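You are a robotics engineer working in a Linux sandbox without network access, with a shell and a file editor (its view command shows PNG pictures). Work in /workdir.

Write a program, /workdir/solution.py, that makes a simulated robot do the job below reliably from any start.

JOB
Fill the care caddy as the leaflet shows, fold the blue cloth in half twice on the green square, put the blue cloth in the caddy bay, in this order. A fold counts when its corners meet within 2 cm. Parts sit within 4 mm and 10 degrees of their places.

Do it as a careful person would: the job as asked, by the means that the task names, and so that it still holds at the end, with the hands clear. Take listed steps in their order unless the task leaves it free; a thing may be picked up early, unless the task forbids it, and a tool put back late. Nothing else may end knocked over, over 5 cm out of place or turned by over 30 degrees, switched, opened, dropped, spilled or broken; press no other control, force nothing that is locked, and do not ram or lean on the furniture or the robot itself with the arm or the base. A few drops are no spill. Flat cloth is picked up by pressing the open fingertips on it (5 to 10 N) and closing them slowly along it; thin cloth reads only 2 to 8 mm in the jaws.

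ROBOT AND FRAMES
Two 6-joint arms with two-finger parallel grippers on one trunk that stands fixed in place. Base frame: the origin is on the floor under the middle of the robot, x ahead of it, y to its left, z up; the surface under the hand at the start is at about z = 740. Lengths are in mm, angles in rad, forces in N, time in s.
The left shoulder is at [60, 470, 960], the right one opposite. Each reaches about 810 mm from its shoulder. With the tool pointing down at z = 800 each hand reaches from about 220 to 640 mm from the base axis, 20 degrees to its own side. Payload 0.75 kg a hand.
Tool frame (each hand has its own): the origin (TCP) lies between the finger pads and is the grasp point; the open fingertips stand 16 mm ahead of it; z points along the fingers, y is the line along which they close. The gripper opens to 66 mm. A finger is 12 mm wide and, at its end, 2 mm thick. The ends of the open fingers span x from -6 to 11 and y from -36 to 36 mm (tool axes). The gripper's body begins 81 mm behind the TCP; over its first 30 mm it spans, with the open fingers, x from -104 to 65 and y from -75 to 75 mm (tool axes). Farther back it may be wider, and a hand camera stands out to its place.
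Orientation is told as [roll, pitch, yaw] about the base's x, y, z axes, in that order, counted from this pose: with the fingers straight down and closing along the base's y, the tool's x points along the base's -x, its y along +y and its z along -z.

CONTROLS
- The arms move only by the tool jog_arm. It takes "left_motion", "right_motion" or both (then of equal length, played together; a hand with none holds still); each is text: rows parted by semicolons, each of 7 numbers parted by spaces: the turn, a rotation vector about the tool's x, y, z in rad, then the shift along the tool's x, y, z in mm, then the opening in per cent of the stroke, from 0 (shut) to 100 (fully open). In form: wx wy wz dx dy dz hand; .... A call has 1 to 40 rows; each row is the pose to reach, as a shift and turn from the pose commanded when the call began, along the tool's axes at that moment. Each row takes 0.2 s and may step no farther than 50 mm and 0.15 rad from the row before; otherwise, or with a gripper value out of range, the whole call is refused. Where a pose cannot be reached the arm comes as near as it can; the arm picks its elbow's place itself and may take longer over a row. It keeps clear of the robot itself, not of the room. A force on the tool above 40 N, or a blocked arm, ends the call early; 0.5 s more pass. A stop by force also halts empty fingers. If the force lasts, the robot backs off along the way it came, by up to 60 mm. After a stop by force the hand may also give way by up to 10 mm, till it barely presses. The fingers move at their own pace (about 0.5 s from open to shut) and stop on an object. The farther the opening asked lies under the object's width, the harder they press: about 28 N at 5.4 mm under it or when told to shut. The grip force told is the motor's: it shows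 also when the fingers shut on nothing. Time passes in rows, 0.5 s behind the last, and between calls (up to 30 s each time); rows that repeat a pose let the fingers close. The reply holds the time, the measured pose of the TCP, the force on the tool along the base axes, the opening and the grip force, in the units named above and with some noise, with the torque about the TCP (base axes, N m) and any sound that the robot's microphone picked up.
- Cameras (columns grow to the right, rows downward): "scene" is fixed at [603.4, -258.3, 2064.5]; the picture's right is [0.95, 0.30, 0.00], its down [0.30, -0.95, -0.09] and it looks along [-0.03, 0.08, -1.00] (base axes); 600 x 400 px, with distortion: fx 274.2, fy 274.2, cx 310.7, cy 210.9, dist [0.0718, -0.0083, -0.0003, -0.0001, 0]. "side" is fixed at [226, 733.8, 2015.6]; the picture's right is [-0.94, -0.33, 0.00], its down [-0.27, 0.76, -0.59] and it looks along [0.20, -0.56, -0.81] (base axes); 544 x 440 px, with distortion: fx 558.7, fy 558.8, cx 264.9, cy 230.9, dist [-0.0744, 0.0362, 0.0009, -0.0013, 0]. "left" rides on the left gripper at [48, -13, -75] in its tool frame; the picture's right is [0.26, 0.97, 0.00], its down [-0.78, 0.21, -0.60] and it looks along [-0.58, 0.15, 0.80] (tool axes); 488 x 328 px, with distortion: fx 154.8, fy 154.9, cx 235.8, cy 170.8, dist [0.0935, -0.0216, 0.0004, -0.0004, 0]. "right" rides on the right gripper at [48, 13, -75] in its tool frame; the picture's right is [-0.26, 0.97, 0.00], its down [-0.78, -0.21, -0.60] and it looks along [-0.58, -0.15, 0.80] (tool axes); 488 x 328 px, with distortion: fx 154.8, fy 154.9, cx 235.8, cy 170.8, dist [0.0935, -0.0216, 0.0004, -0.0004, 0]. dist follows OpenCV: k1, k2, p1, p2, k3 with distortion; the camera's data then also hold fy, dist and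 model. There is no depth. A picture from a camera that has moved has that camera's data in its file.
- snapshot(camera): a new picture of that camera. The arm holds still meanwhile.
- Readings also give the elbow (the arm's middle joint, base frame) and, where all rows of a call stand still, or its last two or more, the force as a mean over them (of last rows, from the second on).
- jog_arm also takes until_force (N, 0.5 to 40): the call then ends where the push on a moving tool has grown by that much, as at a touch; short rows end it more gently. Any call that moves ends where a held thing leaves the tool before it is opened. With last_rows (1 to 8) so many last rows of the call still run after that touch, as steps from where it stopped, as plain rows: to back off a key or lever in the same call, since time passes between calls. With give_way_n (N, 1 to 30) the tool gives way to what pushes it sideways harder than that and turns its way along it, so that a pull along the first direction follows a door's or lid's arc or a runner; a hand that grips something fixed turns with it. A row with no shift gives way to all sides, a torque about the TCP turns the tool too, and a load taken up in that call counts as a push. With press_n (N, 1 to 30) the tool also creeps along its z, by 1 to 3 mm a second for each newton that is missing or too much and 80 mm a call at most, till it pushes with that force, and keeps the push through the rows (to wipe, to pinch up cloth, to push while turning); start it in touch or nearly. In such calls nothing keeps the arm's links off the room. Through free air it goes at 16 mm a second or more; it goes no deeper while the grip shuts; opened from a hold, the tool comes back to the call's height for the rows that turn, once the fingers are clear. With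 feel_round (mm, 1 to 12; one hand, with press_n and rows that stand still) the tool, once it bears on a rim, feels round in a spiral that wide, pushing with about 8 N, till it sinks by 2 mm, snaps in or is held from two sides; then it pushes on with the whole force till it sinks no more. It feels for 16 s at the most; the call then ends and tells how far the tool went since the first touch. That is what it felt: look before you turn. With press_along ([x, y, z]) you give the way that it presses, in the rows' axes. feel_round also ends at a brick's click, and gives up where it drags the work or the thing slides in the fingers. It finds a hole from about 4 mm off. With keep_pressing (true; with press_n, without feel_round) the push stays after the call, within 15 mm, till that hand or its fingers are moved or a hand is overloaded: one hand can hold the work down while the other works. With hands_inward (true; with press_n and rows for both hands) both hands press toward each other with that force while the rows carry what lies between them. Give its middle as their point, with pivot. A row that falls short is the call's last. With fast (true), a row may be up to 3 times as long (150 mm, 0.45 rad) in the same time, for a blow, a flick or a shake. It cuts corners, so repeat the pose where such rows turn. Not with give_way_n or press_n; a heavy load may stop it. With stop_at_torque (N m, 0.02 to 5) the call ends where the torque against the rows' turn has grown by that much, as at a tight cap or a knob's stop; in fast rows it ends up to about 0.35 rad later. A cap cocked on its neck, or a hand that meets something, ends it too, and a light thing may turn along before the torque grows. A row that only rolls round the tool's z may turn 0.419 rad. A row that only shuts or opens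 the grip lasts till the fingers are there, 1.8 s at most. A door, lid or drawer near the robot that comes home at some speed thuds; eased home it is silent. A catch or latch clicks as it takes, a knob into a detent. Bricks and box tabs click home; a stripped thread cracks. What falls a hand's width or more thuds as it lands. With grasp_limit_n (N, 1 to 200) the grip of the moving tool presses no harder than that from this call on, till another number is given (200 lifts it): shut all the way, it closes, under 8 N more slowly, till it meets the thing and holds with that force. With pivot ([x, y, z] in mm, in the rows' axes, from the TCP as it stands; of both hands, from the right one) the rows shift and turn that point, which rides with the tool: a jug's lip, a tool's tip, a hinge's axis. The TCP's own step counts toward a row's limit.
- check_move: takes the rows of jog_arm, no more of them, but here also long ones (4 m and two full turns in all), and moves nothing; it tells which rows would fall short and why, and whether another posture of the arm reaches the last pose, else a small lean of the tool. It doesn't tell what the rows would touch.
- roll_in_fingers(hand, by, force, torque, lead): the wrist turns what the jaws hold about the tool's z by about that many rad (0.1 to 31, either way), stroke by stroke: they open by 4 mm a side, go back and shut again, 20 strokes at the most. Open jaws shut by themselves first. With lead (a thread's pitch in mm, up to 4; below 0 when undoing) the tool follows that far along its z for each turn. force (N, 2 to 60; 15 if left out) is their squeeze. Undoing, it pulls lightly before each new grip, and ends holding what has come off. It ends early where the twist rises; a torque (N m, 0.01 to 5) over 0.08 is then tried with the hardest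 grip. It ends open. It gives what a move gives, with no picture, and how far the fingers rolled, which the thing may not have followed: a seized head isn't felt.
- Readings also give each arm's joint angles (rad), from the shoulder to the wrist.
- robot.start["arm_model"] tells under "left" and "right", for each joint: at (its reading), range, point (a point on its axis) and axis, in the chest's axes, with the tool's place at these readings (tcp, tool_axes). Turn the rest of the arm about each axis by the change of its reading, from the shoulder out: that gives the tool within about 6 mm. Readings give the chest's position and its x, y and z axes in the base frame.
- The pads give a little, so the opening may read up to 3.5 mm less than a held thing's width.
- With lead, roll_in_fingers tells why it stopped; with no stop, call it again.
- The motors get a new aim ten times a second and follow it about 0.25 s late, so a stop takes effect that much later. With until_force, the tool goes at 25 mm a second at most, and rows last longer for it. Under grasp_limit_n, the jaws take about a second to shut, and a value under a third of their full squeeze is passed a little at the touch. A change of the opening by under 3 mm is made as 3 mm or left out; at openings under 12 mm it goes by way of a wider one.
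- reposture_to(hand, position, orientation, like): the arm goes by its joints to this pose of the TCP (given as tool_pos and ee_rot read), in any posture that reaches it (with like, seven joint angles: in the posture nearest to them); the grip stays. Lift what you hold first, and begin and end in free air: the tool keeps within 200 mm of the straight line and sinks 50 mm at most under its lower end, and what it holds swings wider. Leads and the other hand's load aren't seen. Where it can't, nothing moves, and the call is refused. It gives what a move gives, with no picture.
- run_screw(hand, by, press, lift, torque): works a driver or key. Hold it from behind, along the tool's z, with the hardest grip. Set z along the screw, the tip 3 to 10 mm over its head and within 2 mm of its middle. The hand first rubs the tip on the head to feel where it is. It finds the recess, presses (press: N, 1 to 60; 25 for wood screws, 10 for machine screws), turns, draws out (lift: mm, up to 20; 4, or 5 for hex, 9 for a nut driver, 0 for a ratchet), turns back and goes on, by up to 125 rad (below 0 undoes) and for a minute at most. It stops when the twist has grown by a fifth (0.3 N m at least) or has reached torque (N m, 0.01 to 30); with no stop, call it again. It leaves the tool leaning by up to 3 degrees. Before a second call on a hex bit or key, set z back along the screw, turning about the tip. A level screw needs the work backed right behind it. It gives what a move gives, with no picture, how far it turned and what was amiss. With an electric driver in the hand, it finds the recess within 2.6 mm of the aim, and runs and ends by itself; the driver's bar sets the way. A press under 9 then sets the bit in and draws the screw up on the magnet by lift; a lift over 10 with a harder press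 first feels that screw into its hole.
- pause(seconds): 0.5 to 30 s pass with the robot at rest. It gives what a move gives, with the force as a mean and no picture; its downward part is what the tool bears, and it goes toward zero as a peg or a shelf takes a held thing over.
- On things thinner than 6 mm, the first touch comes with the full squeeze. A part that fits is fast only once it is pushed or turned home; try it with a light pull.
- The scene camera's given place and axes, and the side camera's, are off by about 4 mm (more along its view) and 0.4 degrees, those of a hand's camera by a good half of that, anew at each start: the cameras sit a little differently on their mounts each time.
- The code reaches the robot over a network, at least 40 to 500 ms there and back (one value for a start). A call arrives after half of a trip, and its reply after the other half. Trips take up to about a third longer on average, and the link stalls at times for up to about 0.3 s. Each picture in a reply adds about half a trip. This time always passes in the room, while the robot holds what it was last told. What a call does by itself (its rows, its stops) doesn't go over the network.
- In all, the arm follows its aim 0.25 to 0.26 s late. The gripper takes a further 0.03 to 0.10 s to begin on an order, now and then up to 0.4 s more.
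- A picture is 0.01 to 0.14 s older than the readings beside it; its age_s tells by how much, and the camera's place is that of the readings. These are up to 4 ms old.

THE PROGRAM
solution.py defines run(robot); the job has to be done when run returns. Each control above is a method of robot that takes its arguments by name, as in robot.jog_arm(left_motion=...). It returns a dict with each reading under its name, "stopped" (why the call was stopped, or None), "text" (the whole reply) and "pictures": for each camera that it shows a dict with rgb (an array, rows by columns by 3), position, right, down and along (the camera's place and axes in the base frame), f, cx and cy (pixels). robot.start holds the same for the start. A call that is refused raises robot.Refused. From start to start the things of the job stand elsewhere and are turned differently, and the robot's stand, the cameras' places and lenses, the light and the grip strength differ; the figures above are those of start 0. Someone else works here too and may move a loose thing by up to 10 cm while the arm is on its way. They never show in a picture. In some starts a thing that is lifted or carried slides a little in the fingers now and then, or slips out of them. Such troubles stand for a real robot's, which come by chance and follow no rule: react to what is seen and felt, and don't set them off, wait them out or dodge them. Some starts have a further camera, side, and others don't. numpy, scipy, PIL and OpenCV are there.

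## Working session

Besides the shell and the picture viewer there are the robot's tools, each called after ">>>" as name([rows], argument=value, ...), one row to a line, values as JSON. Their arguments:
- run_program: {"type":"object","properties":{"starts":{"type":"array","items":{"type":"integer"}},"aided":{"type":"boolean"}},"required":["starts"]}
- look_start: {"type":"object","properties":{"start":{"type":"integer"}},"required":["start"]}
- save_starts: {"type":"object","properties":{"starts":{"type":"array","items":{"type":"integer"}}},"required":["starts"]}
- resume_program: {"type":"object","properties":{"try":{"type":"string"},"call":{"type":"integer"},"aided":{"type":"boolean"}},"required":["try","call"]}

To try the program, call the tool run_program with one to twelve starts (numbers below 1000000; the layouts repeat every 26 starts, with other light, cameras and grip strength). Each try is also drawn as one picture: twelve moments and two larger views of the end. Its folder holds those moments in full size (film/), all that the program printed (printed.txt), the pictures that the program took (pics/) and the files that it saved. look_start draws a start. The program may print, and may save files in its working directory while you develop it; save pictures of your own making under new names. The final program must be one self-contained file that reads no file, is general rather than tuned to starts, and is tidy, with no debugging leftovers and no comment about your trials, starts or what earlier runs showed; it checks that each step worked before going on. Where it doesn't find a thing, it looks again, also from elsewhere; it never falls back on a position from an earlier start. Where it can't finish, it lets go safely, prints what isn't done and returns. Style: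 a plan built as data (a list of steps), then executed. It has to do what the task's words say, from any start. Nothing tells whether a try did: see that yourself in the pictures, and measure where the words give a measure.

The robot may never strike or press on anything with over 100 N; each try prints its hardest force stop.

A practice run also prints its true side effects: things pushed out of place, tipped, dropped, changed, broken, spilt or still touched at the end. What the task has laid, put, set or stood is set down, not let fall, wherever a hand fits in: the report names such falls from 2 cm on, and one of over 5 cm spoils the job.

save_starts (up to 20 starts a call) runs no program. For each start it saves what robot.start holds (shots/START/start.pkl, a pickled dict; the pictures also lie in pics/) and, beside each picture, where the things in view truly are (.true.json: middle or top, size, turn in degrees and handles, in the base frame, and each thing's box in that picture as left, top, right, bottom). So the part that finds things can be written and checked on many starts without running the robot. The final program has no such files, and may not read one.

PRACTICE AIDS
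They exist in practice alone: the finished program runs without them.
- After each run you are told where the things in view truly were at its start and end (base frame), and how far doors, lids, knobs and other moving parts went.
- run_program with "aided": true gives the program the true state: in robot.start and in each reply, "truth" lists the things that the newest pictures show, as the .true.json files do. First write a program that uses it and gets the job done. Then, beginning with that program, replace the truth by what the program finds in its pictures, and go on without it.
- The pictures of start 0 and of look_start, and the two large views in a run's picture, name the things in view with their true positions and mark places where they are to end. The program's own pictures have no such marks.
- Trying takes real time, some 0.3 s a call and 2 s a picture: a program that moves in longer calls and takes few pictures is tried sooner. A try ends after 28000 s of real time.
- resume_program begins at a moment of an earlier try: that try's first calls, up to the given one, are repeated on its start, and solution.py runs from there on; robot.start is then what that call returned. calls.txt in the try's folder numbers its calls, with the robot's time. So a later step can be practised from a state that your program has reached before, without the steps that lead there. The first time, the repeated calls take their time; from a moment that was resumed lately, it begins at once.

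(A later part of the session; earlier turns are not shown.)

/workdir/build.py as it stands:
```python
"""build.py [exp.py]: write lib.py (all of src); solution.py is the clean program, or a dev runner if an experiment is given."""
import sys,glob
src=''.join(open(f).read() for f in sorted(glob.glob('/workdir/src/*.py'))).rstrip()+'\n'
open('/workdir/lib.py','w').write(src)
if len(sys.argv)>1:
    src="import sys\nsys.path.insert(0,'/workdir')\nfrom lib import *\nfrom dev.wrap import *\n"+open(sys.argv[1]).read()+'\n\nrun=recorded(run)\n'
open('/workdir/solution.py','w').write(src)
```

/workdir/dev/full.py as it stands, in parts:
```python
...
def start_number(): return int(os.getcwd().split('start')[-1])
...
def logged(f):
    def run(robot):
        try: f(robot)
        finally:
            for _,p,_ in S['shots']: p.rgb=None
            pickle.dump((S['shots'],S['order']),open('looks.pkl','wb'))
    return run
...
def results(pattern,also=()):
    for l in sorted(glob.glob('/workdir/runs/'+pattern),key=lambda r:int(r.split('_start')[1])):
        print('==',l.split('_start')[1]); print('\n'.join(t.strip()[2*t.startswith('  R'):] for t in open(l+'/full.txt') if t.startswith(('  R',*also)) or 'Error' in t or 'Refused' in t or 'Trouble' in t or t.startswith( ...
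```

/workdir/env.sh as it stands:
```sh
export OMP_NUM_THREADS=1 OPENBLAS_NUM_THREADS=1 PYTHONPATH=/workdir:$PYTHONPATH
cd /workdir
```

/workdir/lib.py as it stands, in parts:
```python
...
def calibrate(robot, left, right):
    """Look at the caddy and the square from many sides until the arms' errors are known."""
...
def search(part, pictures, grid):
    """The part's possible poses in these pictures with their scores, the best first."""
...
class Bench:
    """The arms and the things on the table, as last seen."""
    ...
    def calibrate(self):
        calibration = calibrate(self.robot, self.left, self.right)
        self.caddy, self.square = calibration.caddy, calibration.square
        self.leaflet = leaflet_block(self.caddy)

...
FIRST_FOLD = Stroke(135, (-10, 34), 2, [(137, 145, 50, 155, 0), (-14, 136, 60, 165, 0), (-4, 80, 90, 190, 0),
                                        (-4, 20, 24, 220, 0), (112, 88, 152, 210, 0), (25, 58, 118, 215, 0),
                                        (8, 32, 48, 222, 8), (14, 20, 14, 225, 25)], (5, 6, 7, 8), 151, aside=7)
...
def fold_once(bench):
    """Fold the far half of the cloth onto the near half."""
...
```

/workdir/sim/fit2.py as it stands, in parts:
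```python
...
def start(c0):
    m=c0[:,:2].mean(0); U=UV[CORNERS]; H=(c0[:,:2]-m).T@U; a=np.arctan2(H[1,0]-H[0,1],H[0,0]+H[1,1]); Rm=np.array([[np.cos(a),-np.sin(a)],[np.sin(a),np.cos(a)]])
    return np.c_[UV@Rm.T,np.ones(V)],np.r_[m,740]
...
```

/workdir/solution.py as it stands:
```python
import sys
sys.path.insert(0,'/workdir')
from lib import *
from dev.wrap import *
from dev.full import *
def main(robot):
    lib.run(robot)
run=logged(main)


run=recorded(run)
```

```bash
cd /workdir; . ./env.sh; python - <<'E' | cut -c1-230
from dev.full import *
results('116_*', also=('   shove','   stack','   pinch'))
E
```

```text
== 160
looking again, since the yellow is not where it was set down
looking again, since the yellow is not to be seen
looking again, since the yellow is not to be seen
looking again, since the yellow is not to be seen
looking again, since the yellow is not to be seen
looking again, since the yellow is not to be seen
looking again, since the yellow is not to be seen
looking again, since the yellow is not to be seen
looking again, since the yellow is not to be seen
looking again, since the yellow is not to be seen
looking again, since the yellow is not to be seen
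looking again, since the yellow is not to be seen
Stopped, since the yellow could not be brought to its place. Not done: put the yellow brush in the yellow ring; put the purple brush in the purple ring; fold the cloth in half on the green square; fold the cloth in half again; put
== 163
open 0.00 err [[7,-6],[2,2],[3,2],[1,1]] top 3.0
open 0.75 err [[9,-5],[1,1],[8,-3],[4,0]] top 3.0
open 0.75 err [[11,-4],[1,1],[11,-3],[-5,-2]] top 3.0
pinch width 2.3
strip true A [2,14] B [19,-10] seen [-1,16] [19,-11] err [[-2,-2],[0,-2],[1,0],[-1,-1]] DC 281 top 20 [142,142,146,148,138,138,144] yaw 1
fix B [13. 16. 34.]
pinch width 1.8
strip true A [-2,25] B [28,-15] seen [-2,29] [29,-11] err [[1,-4],[0,4],[1,-1],[-1,-1]] DC 281 top 18 [142,142,144,146,143,143,147] yaw -4
fix B [13. 16. 34.]
pinch width 11.7
strip true A [-7,32] B [12,1] seen [-8,33] [23,0] err [[-1,-3],[9,-3],[0,-2],[-1,-1]] DC 282 top 24 [135,135,141,142,141,137,132] yaw -6
slid [26.4 -0.   0. ]
strip true A [-7,31] B [12,2] seen [-6,35] [18,-2] err [[-1,-3],[5,-4],[-1,0],[0,0]] DC 282 top 23 [132,131,135,137,135,129,123] yaw -8
fix A [20. 24. 18.]
pinch width 2.8
strip true A [14,15] B [2,-2] seen [21,11] [7,0] err [[8,3],[5,-2],[0,0],[0,-3]] DC 273 top 18 [133,132,134,131,130,130,127] yaw -7
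fix A [13. 20. 34.]
pinch width 2.8
strip true A [16,1] B [1,-1] seen [16,10] [4,-1] err [[1,-7],[0,-2],[1,1],[-3,-2]] DC 265 top 19 [136,138,139,136,134,135,130] yaw -2
pinch width 4.4
stack [ 402.2 -559.7] 27 [151.8 160.6] 0.83
stack spread 29/29 DCAB [[-17,-12,19],[1,-2,1],[-13,-24,6],[-1,2,2]] top 47 open 0.3 from bay [-164,-613]
pinch width 4.6
stack [36. 47.  0.] 0 [154. 152.] [124. 124. 122.]
stack spread 40/40 DCAB [[-25,-30,24],[-1,0,21],[-14,-30,4],[1,0,21]] top 41 open 0.29 from bay [-46,-52]
Stopped, since the cloth does not lie within the bay. Not done: put the cloth in the bay
== 167
open 0.30 err [[6,0],[5,2],[6,0],[2,0]] top 24.0
open 0.50 err [[6,1],[5,2],[6,0],[2,0]] top 24.0
open 0.49 err [[6,0],[4,2],[6,0],[2,0]] top 24.0
open 0.33 err [[7,-2],[1,5],[3,0],[3,-1]] top 25.0
open 0.42 err [[8,0],[1,4],[3,0],[3,-1]] top 25.0
open 0.33 err [[8,-1],[1,4],[3,0],[3,-1]] top 25.0
open 0.58 err [[12,-1],[0,5],[3,-1],[5,-3]] top 4.0
open 0.50 err [[12,0],[0,5],[3,-1],[5,-4]] top 4.0
open 0.50 err [[12,-1],[0,5],[3,-1],[5,-4]] top 4.0
open 0.83 err [[11,0],[0,4],[3,0],[-1,-5]] top 4.0
looking again, since the cap is not where it was
looking again, since the cap lies the other way round
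open 0.17 err [[10,0],[0,4],[3,0],[1,-5]] top 4.0
open 0.08 err [[11,-3],[1,5],[3,0],[6,-2]] top 4.0
pinch width 2.0
strip true A [2,7] B [6,-5] seen [2,8] [7,-3] err [[2,1],[2,4],[2,2],[1,2]] DC 281 top 18 [136,135,138,136,137,114,92] yaw -1
pinch width 2.6
stack [ 384.  -524.8] 40 [147. 151.] 0.89
stack spread 14/17 DCAB [[1,2,9],[-3,3,1],[-4,9,12],[3,-3,2]] top 53 open 0.27 from bay [-128,-583]
pinch width 5.1
stack [21.5 22.8  0. ] -4 [148.7 143.8] [98.2 98.1 96. ]
stack spread 12/14 DCAB [[-2,6,33],[-4,0,21],[-5,8,31],[4,0,23]] top 35 open 0.27 from bay [-29,-27]
shove left 9 [21.5 22.8  0. ] -3.8308168884577753
stack [8.7 5.7 0. ] -3 [155.5 147.8] [90.2 88.2 86.2]
stack spread 14/19 DCAB [[-6,6,19],[-4,0,5],[-8,8,18],[4,0,6]] top 34 open 0.28 from bay [-12,-10]
== 169
looking again, since the purple is not where it was
looking again, since the cap lies the other way round
open 0.62 err [[12,18],[5,5],[15,-10],[4,-1]] top 41.0
open 0.74 err [[12,-2],[2,3],[4,-3],[7,1]] top 3.0
pinch width 2.0
strip true A [-1,16] B [20,-12] seen [0,15] [21,-12] err [[5,2],[1,2],[4,1],[0,2]] DC 282 top 19 [140,140,143,144,146,145,144] yaw 2
fix B [13. 16. 34.]
pinch width 2.0
strip true A [-6,23] B [20,-14] seen [-3,25] [16,4] err [[5,0],[-4,20],[2,2],[-2,2]] DC 282 top 19 [138,137,140,143,143,140,141] yaw -3
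fix A [21. 24. 18.]
pinch width 2.7
strip true A [12,14] B [7,-2] seen [9,22] [7,3] err [[0,-4],[-1,7],[4,3],[-1,3]] DC 276 top 17 [134,133,134,133,131,130,127] yaw -3
fix A [21. 12. 18.]
pinch width 2.7
strip true A [15,6] B [8,-1] seen [2,-13] [11,-2] err [[3,-5],[-2,7],[15,-24],[-4,8]] DC 263 top 18 [100,127,133,137,140,140,143] yaw 1
pinch width 3.4
stack [ 380.  -577.9] 9 [149.3 155.4] 0.79
stack spread 73/73 DCAB [[-24,-56,16],[0,2,1],[-16,-68,5],[0,-2,3]] top 24 open 0.33 from bay [-140,-632]
pinch width 5.1
stack [21.3 39.   0. ] -2 [148.8 172.4] [124.9 124.8 123.9]
stack spread 58/58 DCAB [[-7,-56,24],[-1,2,20],[8,-56,12],[1,-2,18]] top 36 open 0.3 from bay [-36,-44]
shove left 15 [21.3 39.   0. ] -1.8007386335906332
stack [12.2 11.2  0. ] 1 [168.3 149. ] [93.9 93.8 93.4]
stack spread 61/62 DCAB [[-4,-48,28],[-3,2,5],[12,-58,16],[3,-2,7]] top 35 open 0.32 from bay [-19,-10]
shove left 12 [12.2 11.2  0. ] 0.8967544427338296
stack [2.3 6.4 0. ] 1 [173.7 149.5] [93.4 93.3 91.4]
stack spread 63/63 DCAB [[-4,-55,15],[-3,1,5],[9,-61,5],[3,-1,7]] top 23 open 0.32 from bay [-9,-7]
shove left 15 [2.3 6.4 0. ] 0.8083297601166421
stack [3.3 4.  0. ] 1 [174.9 147.8] [91.4 90.7 89.5]
stack spread 65/65 DCAB [[-3,-56,15],[-3,2,5],[11,-62,5],[3,-2,6]] top 23 open 0.32 from bay [-10,-3]
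shove left 12 [3.3 4.  0. ] 0.5332061639252359
stack [2.3 3.3 0. ] 1 [175.8 149.6] [91.4 89.6 89.2]
stack spread 64/64 DCAB [[-3,-56,15],[-3,1,5],[11,-61,5],[3,-1,7]] top 23 open 0.32 from bay [-9,-3]
== 946
open 0.73 err [[12,-3],[2,2],[1,-2],[2,0]] top 3.0
open 0.70 err [[7,-5],[2,3],[2,-1],[3,1]] top 3.0
pinch width 1.9
strip true A [24,10] B [8,-1] seen [22,10] [11,-1] err [[-1,1],[0,1],[1,2],[-2,1]] DC 282 top 40 [105,122,131,140,141,108,73] yaw 2
fix A [12. 20. 34.]
pinch width 3.4
strip true A [0,37] B [8,-1] seen [5,22] [3,11] err [[7,-1],[-2,3],[0,-15],[2,-10]] DC 244 top 40 [91,119,125,133,132,136,0] yaw -4
fix A [24. 12. 18.]
pinch width 2.5
strip true A [19,63] B [8,-3] seen [4,18] [5,1] err [[1,25],[-2,3],[15,-21],[2,-1]] DC 256 top 34 [102,125,132,133,135,132,135] yaw -2
fix A [24. 24. 18.]
pinch width 2.9
strip true A [9,53] B [8,-3] seen [12,27] [7,0] err [[9,2],[-3,2],[6,-23],[-2,0]] DC 264 top 33 [97,119,129,132,135,117,88] yaw -3
fix A [19. 12. 18.]
pinch width 2.9
strip true A [24,35] B [8,-3] seen [8,6] [6,1] err [[6,2],[-1,3],[22,-27],[1,-1]] DC 243 top 30 [96,121,139,138,142,140,139] yaw 0
pinch width 5.4
stack [ 392.9 -601.7] 1 [144.  147.3] 0.86
stack spread 69/70 DCAB [[23,-6,11],[-1,4,1],[-16,-62,16],[1,-4,3]] top 37 open 0.27 from bay [-119,-547]
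pinch width 6.3
stack [ 9.5 16.4  0. ] 7 [175.5 147.8] [106. 104. 102.]
stack spread 97/100 DCAB [[12,6,13],[-3,2,5],[14,-90,36],[3,-2,7]] top 41 open 0.31 from bay [-8,-12]
shove right 15 [ 9.5 16.4  0. ] 7.392697382836509
stack [0.8 2.3 0. ] 3 [189.7 148.7] [98.  96.  94.2]
stack spread 111/112 DCAB [[11,9,13],[-3,2,5],[25,-101,27],[3,-2,7]] top 36 open 0.32 from bay [-8,-6]
shove right 15 [0.8 2.3 0. ] 2.965596247582596
stack [-3.  3.  0.] -0 [150. 186.] [96.  95.9 94.1]
stack spread 114/115 DCAB [[9,7,13],[-3,2,5],[27,-106,25],[3,-2,7]] top 37 open 0.32 from bay [-6,-3]
shove right 15 [-3.  3.  0.] -0.2741040698002166
stack [-4.  3.  0.] -0 [186. 152.] [96.  95.9 94. ]
stack spread 115/115 DCAB [[9,8,13],[-3,2,5],[28,-105,25],[3,-2,7]] top 37 open 0.32 from bay [-5,-1]
shove right 15 [-4.  3.  0.] -0.2741040698002166
stack [-4.  1.  0.] -0 [152. 186.] [94.1 94.1 92.1]
stack spread 114/115 DCAB [[8,7,12],[-4,2,5],[32,-105,25],[4,-2,7]] top 35 open 0.32 from bay [-4,0]
shove right 15 [-4.  1.  0.] -0.2741040698002166
stack [-3.  1.  0.] -0 [186. 150.] [94.1 94.1 92.2]
stack spread 115/115 DCAB [[8,7,12],[-3,2,5],[33,-105,25],[3,-2,7]] top 35 open 0.32 from bay [-5,0]
shove right 15 [-3.  1.  0.] -0.2741040698002166
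Stopped, since the cloth does not lie within the bay. Not done: put the cloth in the bay
== 951
open 0.77 err [[14,-2],[2,6],[3,0],[1,-5]] top 3.0
open 0.75 err [[13,0],[1,5],[4,0],[2,-4]] top 3.0
pinch width 1.8
strip true A [9,2] B [3,-2] seen [9,3] [4,-1] err [[-1,3],[1,3],[-1,3],[0,1]] DC 279 top 18 [143,143,143,141,139,107,73] yaw 9
pinch width 2.8
stack [ 397.  -529.2] 48 [149.2 145. ] 0.93
stack spread 6/16 DCAB [[2,0,7],[-2,2,1],[2,-2,16],[2,-2,2]] top 26 open 0.28 from bay [-116,-580]
pinch width 3.9
stack [18.3 28.9  0. ] -6 [153.6 140.3] [102.5 102.4 100.1]
stack spread 6/19 DCAB [[4,2,37],[-2,0,24],[4,1,42],[2,0,26]] top 42 open 0.25 from bay [-25,-35]
shove left 15 [18.3 28.9  0. ] -6.183892501885381
stack [11.9  8.9  0. ] -4 [151.9 148.5] [90.4 90.4 88.4]
stack spread 6/14 DCAB [[1,0,14],[-3,0,5],[0,-4,18],[3,0,6]] top 34 open 0.26 from bay [-11,-15]
shove left 12 [11.9  8.9  0. ] -4.287375225121465
stack [2. 7. 0.] -0 [150. 152.] [80.5 78.5 78.3]
stack spread 6/14 DCAB [[0,0,14],[-2,1,5],[0,-5,18],[2,-1,6]] top 34 open 0.28 from bay [-3,-13]
== 952
looking again, since the tub is not where it was
open 0.79 err [[11,-4],[3,2],[9,-7],[1,-1]] top 3.0
open 0.80 err [[11,-3],[2,2],[17,-1],[2,1]] top 3.0
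pinch width 1.7
strip true A [8,17] B [-3,1] seen [8,19] [-2,2] err [[-1,-1],[-1,1],[-1,0],[-2,0]] DC 281 top 39 [108,112,124,130,132,134,136] yaw -1
fix A [22. 14. 18.]
pinch width 3.6
strip true A [20,11] B [-2,-2] seen [14,25] [2,1] err [[-6,-13],[2,0],[1,1],[-3,-3]] DC 268 top 32 [117,127,130,134,137,141,140] yaw 0
fix A [18. 12. 18.]
pinch width 2.7
strip true A [12,19] B [-22,12] seen [15,24] [-25,14] err [[3,-5],[-1,-1],[0,0],[1,-3]] DC 269 top 24 [119,117,120,120,119,117,114] yaw -2
fix B [14. 24. 18.]
pinch width 1.8
strip true A [-4,26] B [0,-8] seen [-3,35] [0,1] err [[-1,-8],[0,0],[-1,0],[0,-9]] DC 264 top 24 [117,120,119,122,124,125,130] yaw -3
fix A [21. 24. 18.]
pinch width 2.0
strip true A [17,22] B [-10,3] seen [-1,49] [-20,8] err [[-20,-27],[-1,0],[-2,-1],[9,-5]] DC 263 top 31 [119,119,121,120,120,118,117] yaw -5
the corners of the first fold do not meet
pinch width 3.6
stack [ 362.8 -472.1] 22 [157.1 154.3] 0.86
stack spread 28/31 DCAB [[10,-18,14],[5,-6,1],[-8,-10,16],[-5,6,1]] top 46 open 0.29 from bay [-151,-515]
pinch width 4.0
stack [17.6 50.8  0. ] -27 [159.2 137.7] [130.3 128.3 124.3]
stack spread 30/33 DCAB [[21,-7,37],[8,0,22],[6,-17,28],[-8,0,24]] top 50 open 0.28 from bay [-14,-49]
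Stopped, since the cloth does not lie within the bay. Not done: put the cloth in the bay
== 953
looking again, since the lid is not where it was
open 0.76 err [[12,-1],[2,2],[1,1],[2,0]] top 7.0
open 0.52 err [[7,1],[0,3],[3,1],[4,-9]] top 18.0
open 0.44 err [[13,2],[-1,2],[2,0],[4,-4]] top 18.0
open 0.58 err [[6,-3],[1,2],[3,0],[4,-1]] top 19.0
open 0.73 err [[11,-3],[1,2],[2,0],[3,0]] top 16.0
open 0.76 err [[12,-4],[2,2],[3,-1],[5,0]] top 16.0
Stopped, since the cloth does not slide to its place on the green square. Not done: fold the cloth in half on the green square; fold the cloth in half again; put the cloth in the bay
== 956
open 0.17 err [[12,-3],[3,6],[16,-8],[3,1]] top 3.0
open 0.42 err [[12,1],[1,5],[12,-6],[0,1]] top 3.0
pinch width 1.9
strip true A [19,8] B [20,-6] seen [20,8] [22,-4] err [[4,4],[1,3],[3,5],[0,2]] DC 279 top 21 [106,130,138,144,144,143,146] yaw 14
slid [26.4 -2.5  0. ]
strip true A [19,8] B [19,-6] seen [19,8] [21,-3] err [[3,4],[0,4],[3,4],[-1,1]] DC 278 top 21 [143,143,142,144,144,142,144] yaw 13
fix B [13. 19. 34.]
pinch width 3.6
strip true A [18,11] B [15,9] seen [17,11] [6,3] err [[2,2],[4,1],[3,2],[12,9]] DC 269 top 23 [0,138,136,130,125,120,112] yaw 11
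fix A [16. 20. 18.]
pinch width 2.0
strip true A [22,-2] B [18,9] seen [22,-1] [2,2] err [[2,1],[0,-3],[2,2],[14,7]] DC 269 top 19 [142,135,130,127,126,120,115] yaw 13
fix A [12. 22. 34.]
pinch width 2.0
strip true A [22,-6] B [16,11] seen [20,-1] [19,6] err [[2,-2],[6,-3],[2,3],[1,1]] DC 265 top 18 [142,135,132,130,130,124,119] yaw 17
slid [37.8 -9.8  0. ]
strip true A [22,-5] B [15,12] seen [25,-6] [14,2] err [[5,4],[1,-7],[3,2],[-1,4]] DC 266 top 19 [129,126,125,126,126,120,118] yaw 17
fix A [12. 20. 34.]
pinch width 2.0
strip true A [21,-5] B [13,13] seen [21,-1] [16,15] err [[4,-1],[0,4],[1,4],[-2,1]] DC 266 top 18 [140,136,135,137,139,135,131] yaw 23
the corners of the first fold do not meet
pinch width 2.6
stack [ 387.9 -463. ] 63 [142.9 146.7] 0.92
stack spread 16/25 DCAB [[-6,0,8],[-4,-6,1],[10,2,21],[4,6,5]] top 29 open 0.28 from bay [-121,-508]
pinch width 5.1
stack [18. 18.  0.] -1 [148. 144.] [92.8 92.7 90.6]
stack spread 20/25 DCAB [[-4,1,7],[-4,-4,5],[16,-4,21],[4,4,7]] top 31 open 0.27 from bay [-26,-19]
shove left 12 [18. 18.  0.] -0.6861820140988968
stack [5.  3.9 0. ] 2 [151.7 145.9] [79.4 77.6 76.6]
stack spread 23/26 DCAB [[-6,1,9],[-4,-4,5],[16,-6,21],[4,4,7]] top 31 open 0.27 from bay [-9,-5]
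== 957
open 0.58 err [[11,-5],[4,4],[16,-9],[3,1]] top 4.0
open 0.33 err [[11,-3],[1,4],[2,-2],[0,-8]] top 3.0
pinch width 2.0
strip true A [2,12] B [7,-2] seen [3,12] [7,0] err [[2,3],[1,3],[1,4],[1,1]] DC 281 top 18 [136,137,140,140,141,124,94] yaw -0
pinch width 3.2
stack [ 405.4 -531.9] 39 [144.9 151.6] 0.94
stack spread 14/18 DCAB [[-2,2,5],[-4,2,1],[-8,4,14],[4,-2,2]] top 26 open 0.28 from bay [-109,-578]
pinch width 4.3
stack [24.6 23.5  0. ] 1 [144.2 148.7] [99.8 99.7 97.9]
stack spread 10/25 DCAB [[-5,6,30],[-2,1,16],[-7,4,36],[2,-1,13]] top 38 open 0.25 from bay [-29,-33]
shove left 12 [24.6 23.5  0. ] 1.3018493750160474
stack [9.1 7.  0. ] 2 [146.2 155.3] [89.8 87.8 85.8]
stack spread 20/21 DCAB [[-11,10,11],[-5,2,5],[-11,4,18],[5,-2,6]] top 30 open 0.28 from bay [-10,-12]
== 958
open 0.33 err [[6,-6],[3,1],[5,-3],[-1,2]] top 11.0
open 0.77 err [[8,-6],[2,-1],[0,-2],[1,1]] top 5.0
pinch width 1.9
strip true A [6,3] B [4,-3] seen [6,6] [7,-2] err [[-2,-4],[1,-2],[-2,-1],[-1,-4]] DC 279 top 18 [141,139,140,138,139,141,136] yaw 2
slid [  0.  -25.1   0. ]
strip true A [6,3] B [4,-4] seen [6,6] [6,-2] err [[-2,-3],[0,0],[-2,0],[-2,-3]] DC 279 top 18 [137,143,144,142,143,145,142] yaw 2
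pinch width 3.4
stack [ 409.7 -559.3] 41 [146.6 146.5] 0.92
stack spread 6/15 DCAB [[1,-3,7],[-2,2,1],[-4,-4,15],[2,-2,2]] top 29 open 0.27 from bay [-103,-556]
pinch width 5.7
stack [10.3  3.2  0. ] 1 [148.5 158.2] [90. 90. 90.]
stack spread 14/19 DCAB [[4,-7,14],[-4,2,5],[2,-11,18],[4,-2,6]] top 39 open 0.27 from bay [-9,-8]
Stopped, since the cloth does not lie within the bay. Not done: put the cloth in the bay
== 961
looking again, since the lid is not where it was
open 0.51 err [[-3,-6],[4,1],[3,-8],[2,-1]] top 24.0
looking again, since the fingers did not close on the yellow
open 0.45 err [[-3,-4],[4,1],[6,-11],[1,-1]] top 24.0
open 0.49 err [[-3,-5],[4,2],[6,-11],[2,-1]] top 24.0
open 0.73 err [[12,-3],[4,1],[13,-7],[2,-1]] top 3.0
open 0.74 err [[12,-3],[3,1],[13,-6],[2,-1]] top 3.0
pinch width 1.8
strip true A [4,6] B [5,-3] seen [4,6] [6,0] err [[0,0],[-1,1],[0,0],[-2,-2]] DC 281 top 18 [129,138,140,139,139,144,140] yaw 6
pinch width 3.0
stack [ 399.5 -524.1] 47 [149.  139.5] 0.94
stack spread 9/14 DCAB [[6,4,6],[-2,2,1],[2,4,14],[2,-2,3]] top 48 open 0.26 from bay [-108,-577]
pinch width 7.0
stack [16. 17.  0.] -1 [150.1 148.3] [92.4 92.3 90.3]
stack spread 9/13 DCAB [[-6,4,16],[-2,0,5],[-2,2,17],[2,0,6]] top 41 open 0.26 from bay [-16,-23]
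shove left 9 [16. 17.  0.] -1.2977200352362814
stack [5. 4. 0.] -0 [148. 154.] [82.2 80.3 80.1]
stack spread 9/13 DCAB [[-6,4,16],[-2,0,5],[-2,2,17],[2,0,6]] top 32 open 0.28 from bay [-3,-7]
```

```bash
cd /workdir; . ./env.sh; cat > /tmp/f4.py <<'E'
import glob,re,sys,numpy as np
rows=[]
for d in sorted(glob.glob('/workdir/runs/1[01][0-9]_*')+glob.glob('/workdir/runs/09[5-9]_*')):
    try: t=open(d+'/full.txt').read()
    except: continue
    m=re.search(r'R stack spread (\d+)/(\d+) DCAB (\S+) top (\d+)',t)
    if not m: continue
    s=list(re.finditer(r'R strip true A (\S+) B (\S+) seen .* DC (\d+) top (\d+)',t[:m.start()]))
    if not s: continue
    n=len(re.findall('R fix',t[:m.start()])); s=s[-1]
    A,B=eval(s.group(1)),eval(s.group(2)); D,C,A2,B2=np.array(eval(m.group(3)))
    e=list(re.finditer(r'R stack spread (\d+)/(\d+)',t))[-1]
    w=re.findall(r'pinch width (\S+)',t[:m.start()])
    rows.append((np.hypot(*A),'%s fix%d A %s B %s top %s DC %s w %s | AD %s mid %s BC %s z %d,%d | %s/%s end %s/%s'%(d.split('/')[-1].replace('start',''),n,A,B,s.group(4),s.group(3),w[-1] if w else '',(A2-D)[:2],((A2+D)/2)[:2].round().astype(int),(B2-C)[:2],D[2],A2[2],m.group(1),m.group(2),e.group(1),e.group(2))))
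for _,r in sorted(rows): print(r.replace(', ',','))
E
python /tmp/f4.py
```

```text
100_18 fix2 A [0,4] B [4,8] top 30 DC 274 w 2.5 | AD [-6 -4] mid [6 2] BC [2 4] z 12,16 | 12/16 end 12/16
102_154 fix1 A [3,3] B [8,7] top 20 DC 272 w 2.5 | AD [-4 -2] mid [-2  5] BC [0 4] z 7,13 | 7/14 end 7/14
103_83 fix0 A [4,3] B [-11,2] top 20 DC 280 w 2.5 | AD [ 0 -2] mid [-4 -1] BC [-12   2] z 8,17 | 11/19 end 11/19
104_165 fix1 A [-5,-1] B [-20,15] top 18 DC 275 w 3.3 | AD [-12   3] mid [-20  16] BC [-24  14] z 4,14 | 45/47 end 37/39
099_53 fix0 A [6,-1] B [-30,8] top 35 DC 282 w 2.5 | AD [ -4 -10] mid [ 1 -5] BC [-30   8] z 9,12 | 31/31 end 29/29
102_122 fix1 A [6,1] B [4,-3] top 18 DC 277 w 3.6 | AD [-2  2] mid [3 7] BC [ 4 -2] z 23,20 | 9/24 end 9/24
116_958 fix0 A [6,3] B [4,-4] top 18 DC 279 w 3.4 | AD [-5 -1] mid [-2 -4] BC [ 4 -4] z 7,15 | 6/15 end 14/19
108_372 fix0 A [0,7] B [-15,-7] top 34 DC 280 w 34.7 | AD [-12   2] mid [ 8 -1] BC [-16  -6] z 11,16 | 21/23 end 32/34
116_961 fix0 A [4,6] B [5,-3] top 18 DC 281 w 3.0 | AD [-4  0] mid [4 4] BC [ 4 -4] z 6,14 | 9/14 end 9/13
116_167 fix0 A [2,7] B [6,-5] top 18 DC 281 w 2.6 | AD [-5  7] mid [-2  6] BC [ 6 -6] z 9,12 | 14/17 end 14/19
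108_346 fix1 A [5,6] B [3,-7] top 19 DC 275 w 2.6 | AD [-20 -16] mid [  0 -13] BC [ 2 -6] z 30,1 | 26/39 end 26/26
108_382 fix3 A [-5,6] B [-27,-1] top 24 DC 267 w 4.0 | AD [-18   9] mid [-19   2] BC [-28   2] z 6,13 | 42/43 end 37/40
104_170 fix0 A [4,7] B [0,-7] top 18 DC 279 w 2.9 | AD [-6  2] mid [ -7 -11] BC [ 0 -4] z 11,14 | 16/21 end 14/17
103_57 fix2 A [6,-6] B [-18,3] top 38 DC 270 w 4.0 | AD [3 4] mid [-6 -2] BC [-18   4] z 16,22 | 18/25 end 18/25
103_60 fix0 A [6,6] B [-1,-3] top 19 DC 281 w 2.4 | AD [-2 -2] mid [ 1 -3] BC [ 0 -2] z 6,15 | 5/15 end 5/15
108_371 fix2 A [-1,9] B [-12,-10] top 41 DC 264 w 5.1 | AD [-12   9] mid [-8 -2] BC [-16  -8] z 10,16 | 21/26 end 17/30
102_137 fix0 A [7,6] B [-2,3] top 19 DC 282 w 2.6 | AD [ 0 -4] mid [-7  2] BC [-2  2] z 6,16 | 9/17 end 9/17
116_951 fix0 A [9,2] B [3,-2] top 18 DC 279 w 2.8 | AD [ 0 -2] mid [ 2 -1] BC [ 4 -4] z 7,16 | 6/16 end 6/14
103_102 fix2 A [5,8] B [7,-9] top 35 DC 263 w 2.7 | AD [-7  4] mid [8 3] BC [  8 -10] z 13,22 | 16/23 end 16/23
104_169 fix0 A [4,9] B [-2,-5] top 26 DC 282 w 2.4 | AD [-6  4] mid [7 6] BC [ 0 -6] z 12,14 | 12/16 end 11/16
100_1 fix0 A [8,6] B [0,4] top 18 DC 282 w 2.4 | AD [-5 -1] mid [-6  0] BC [0 2] z 7,16 | 8/17 end 8/17
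108_356 fix0 A [8,6] B [4,-4] top 18 DC 281 w 3.4 | AD [ 0 -2] mid [ 6 -5] BC [ 4 -4] z 7,14 | 11/17 end 8/14
100_33 fix0 A [9,5] B [-1,8] top 28 DC 282 w 3.1 | AD [-4 -2] mid [-6  2] BC [0 4] z 8,15 | 9/16 end 9/16
100_31 fix0 A [3,10] B [-6,-3] top 24 DC 282 w 2.6 | AD [-5  6] mid [-2 -1] BC [-6 -4] z 6,15 | 8/16 end 8/16
098_53 fix0 A [-11,-2] B [-18,-3] top 20 DC 272 w 2.3 | AD [-14   7] mid [-7  4] BC [-20  -2] z 17,18 | 24/29 end 24/29
102_109 fix3 A [10,5] B [1,-2] top 36 DC 266 w 2.7 | AD [-18  -4] mid [-3  5] BC [-4 -6] z 11,17 | 17/21 end 17/21
103_96 fix0 A [8,8] B [1,-3] top 19 DC 280 w 2.4 | AD [6 4] mid [-2  0] BC [ 2 -4] z 21,15 | 7/21 end 7/21
108_343 fix0 A [5,11] B [-27,-8] top 50 DC 279 w 2.3 | AD [-2  9] mid [-1  2] BC [-24  -8] z 21,21 | 26/26 end 22/24
116_957 fix0 A [2,12] B [7,-2] top 18 DC 281 w 3.2 | AD [-6  2] mid [-5  3] BC [ 8 -4] z 5,14 | 14/18 end 20/21
103_85 fix0 A [10,7] B [8,-6] top 17 DC 281 w 2.4 | AD [-1 -6] mid [-4 -6] BC [ 8 -6] z 8,4 | 12/12 end 12/12
104_159 fix0 A [12,3] B [1,3] top 18 DC 277 w 2.5 | AD [ 2 -5] mid [-1 -2] BC [0 2] z 8,17 | 6/16 end 11/18
102_131 fix2 A [12,4] B [0,11] top 30 DC 275 w 4.2 | AD [-4 -8] mid [-2 -2] BC [-4  8] z 9,19 | 11/20 end 11/20
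102_138 fix1 A [10,8] B [2,-1] top 19 DC 275 w 2.8 | AD [-7 -6] mid [14  1] BC [2 0] z 16,20 | 18/24 end 18/24
102_112 fix1 A [12,5] B [4,1] top 16 DC 277 w 2.9 | AD [ 0 -4] mid [-4 -2] BC [4 0] z 9,16 | 8/16 end 8/16
108_362 fix0 A [7,11] B [-12,-12] top 48 DC 277 w 2.2 | AD [-1 10] mid [ 8 12] BC [-12 -12] z 25,20 | 26/32 end 19/24
103_76 fix0 A [12,7] B [7,-6] top 18 DC 280 w 4.4 | AD [1 1] mid [-4  6] BC [ 6 -6] z 17,15 | 11/18 end 11/18
108_339 fix0 A [-7,12] B [-2,-9] top 19 DC 281 w 3.3 | AD [-14   4] mid [-3  6] BC [  0 -12] z 13,17 | 17/22 end 19/20
108_365 fix0 A [12,7] B [-14,-2] top 41 DC 280 w 2.4 | AD [-1  5] mid [-2  4] BC [-14  -4] z 13,21 | 15/23 end 17/24
100_24 fix1 A [14,4] B [11,1] top 17 DC 274 w 3.1 | AD [-3 -2] mid [ 2 -1] BC [10  0] z 9,15 | 10/15 end 10/15
108_369 fix0 A [14,4] B [-24,0] top 49 DC 279 w 3.4 | AD [-8  2] mid [-6  1] BC [-24   4] z 13,27 | 25/34 end 24/28
102_105 fix2 A [10,12] B [26,21] top 21 DC 274 w 2.7 | AD [-4  0] mid [ 4 -2] BC [30 16] z 38,29 | 34/43 end 34/43
108_345 fix1 A [7,14] B [6,-9] top 18 DC 272 w 4.1 | AD [-8  6] mid [8 5] BC [ 4 -8] z 26,19 | 13/28 end 37/39
116_163 fix4 A [16,1] B [1,-1] top 19 DC 265 w 4.4 | AD [  4 -12] mid [-15 -18] BC [-2  4] z 19,6 | 29/29 end 40/40
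104_156 fix0 A [16,2] B [3,3] top 17 DC 281 w 3.0 | AD [ 1 -6] mid [-2  3] BC [2 0] z 11,15 | 6/14 end 21/28
116_169 fix3 A [15,6] B [8,-1] top 18 DC 263 w 3.4 | AD [  8 -12] mid [-20 -62] BC [ 0 -4] z 16,5 | 73/73 end 64/64
100_34 fix6 A [14,10] B [-2,34] top 28 DC 227 w 3.4 | AD [ 0 -2] mid [ 44 -25] BC [ 0 28] z 12,14 | 59/60 end 59/60
103_79 fix0 A [17,6] B [1,8] top 16 DC 281 w 2.3 | AD [17 -4] mid [-4 14] BC [0 4] z 7,15 | 22/23 end 22/23
100_7 fix0 A [19,2] B [-1,7] top 17 DC 281 w 2.5 | AD [10 -6] mid [ 1 11] BC [0 4] z 8,14 | 17/18 end 17/18
104_168 fix0 A [17,12] B [1,12] top 20 DC 282 w 3.5 | AD [10 -2] mid [-4  1] BC [0 8] z 14,14 | 11/17 end 19/19
104_158 fix0 A [16,14] B [2,4] top 24 DC 274 w 1.9 | AD [  62 -160] mid [-21 100] BC [0 4] z 1,17 | 190/190 end 190/190
116_956 fix4 A [21,-5] B [13,13] top 18 DC 266 w 2.6 | AD [16  2] mid [2 1] BC [ 8 12] z 8,21 | 16/25 end 23/26
104_175 fix0 A [17,16] B [3,13] top 26 DC 281 w 1.9 | AD [  58 -158] mid [-13  97] BC [ 0 12] z 1,19 | 188/188 end 188/188
100_44 fix3 A [5,24] B [-5,4] top 24 DC 273 w 3.2 | AD [ 0 12] mid [-3  4] BC [-8  4] z 7,6 | 13/14 end 13/14
116_952 fix4 A [17,22] B [-10,3] top 31 DC 263 w 3.6 | AD [-18   8] mid [  1 -14] BC [-10  12] z 14,16 | 28/31 end 30/33
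103_59 fix5 A [-20,22] B [11,5] top 23 DC 262 w 2.9 | AD [-10  33] mid [15 20] BC [ 8 -8] z 15,17 | 42/42 end 42/42
108_388 fix1 A [9,32] B [19,-3] top 21 DC 274 w 4.0 | AD [ 8 18] mid [-20  -5] BC [20 -4] z 12,14 | 35/37 end 34/38
103_86 fix2 A [-30,15] B [1,6] top 27 DC 268 w 8.8 | AD [10  4] mid [-31 -28] BC [4 0] z 17,15 | 48/50 end 48/50
116_946 fix4 A [24,35] B [8,-3] top 30 DC 243 w 5.4 | AD [-39 -56] mid [  4 -34] BC [ 2 -8] z 11,16 | 69/70 end 115/115
102_135 fix4 A [38,24] B [-7,6] top 33 DC 264 w 3.8 | AD [ -1 -68] mid [28 11] BC [-8 12] z 9,31 | 68/71 end 68/71
```

```bash
cd /workdir; . ./env.sh; cat > exp/c5.py <<'E'
from dev.full import *
TAIL=[(112,88,152,210,0),(30,50,100,217,0),(12,30,45,222,8),(14,20,14,225,25)]
VARIANTS=[([(137,140,50,155,0),(-5,125,55,165,0),(-6,66,125,195,0),(-6,20,30,220,0)]+TAIL,(5,6,7,8)),
([(137,140,50,155,0),(-5,125,55,165,0),(-4,64,124,195,0),(8,34,58,218,5),(14,20,14,225,25)],(3,4,5)),
([(137,145,50,155,0),(-14,136,60,165,0),(-6,85,120,190,0),(-4,20,24,220,0)]+TAIL,(5,6,7,8))]
def main(robot):
    CHECKPOINT=lib.CHECKPOINT; b=Bench(robot); b.calibrate(); CHECKPOINT(b,'calibrated')
    v=start_number()//26%len(VARIANTS); print('  R variant',v)
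    FIRST_FOLD.stances[:],FIRST_FOLD.looks=VARIANTS[v]
    lib.even_up=lambda b: True
    fold_once(b)
run=logged(main)
E
python build.py exp/c5.py; python - <<'E'
print([26*k+l for k in (39,40,41) for l in (5,7,8,24)])
E
```

```text
[1019, 1021, 1022, 1038, 1045, 1047, 1048, 1064, 1071, 1073, 1074, 1090]
```

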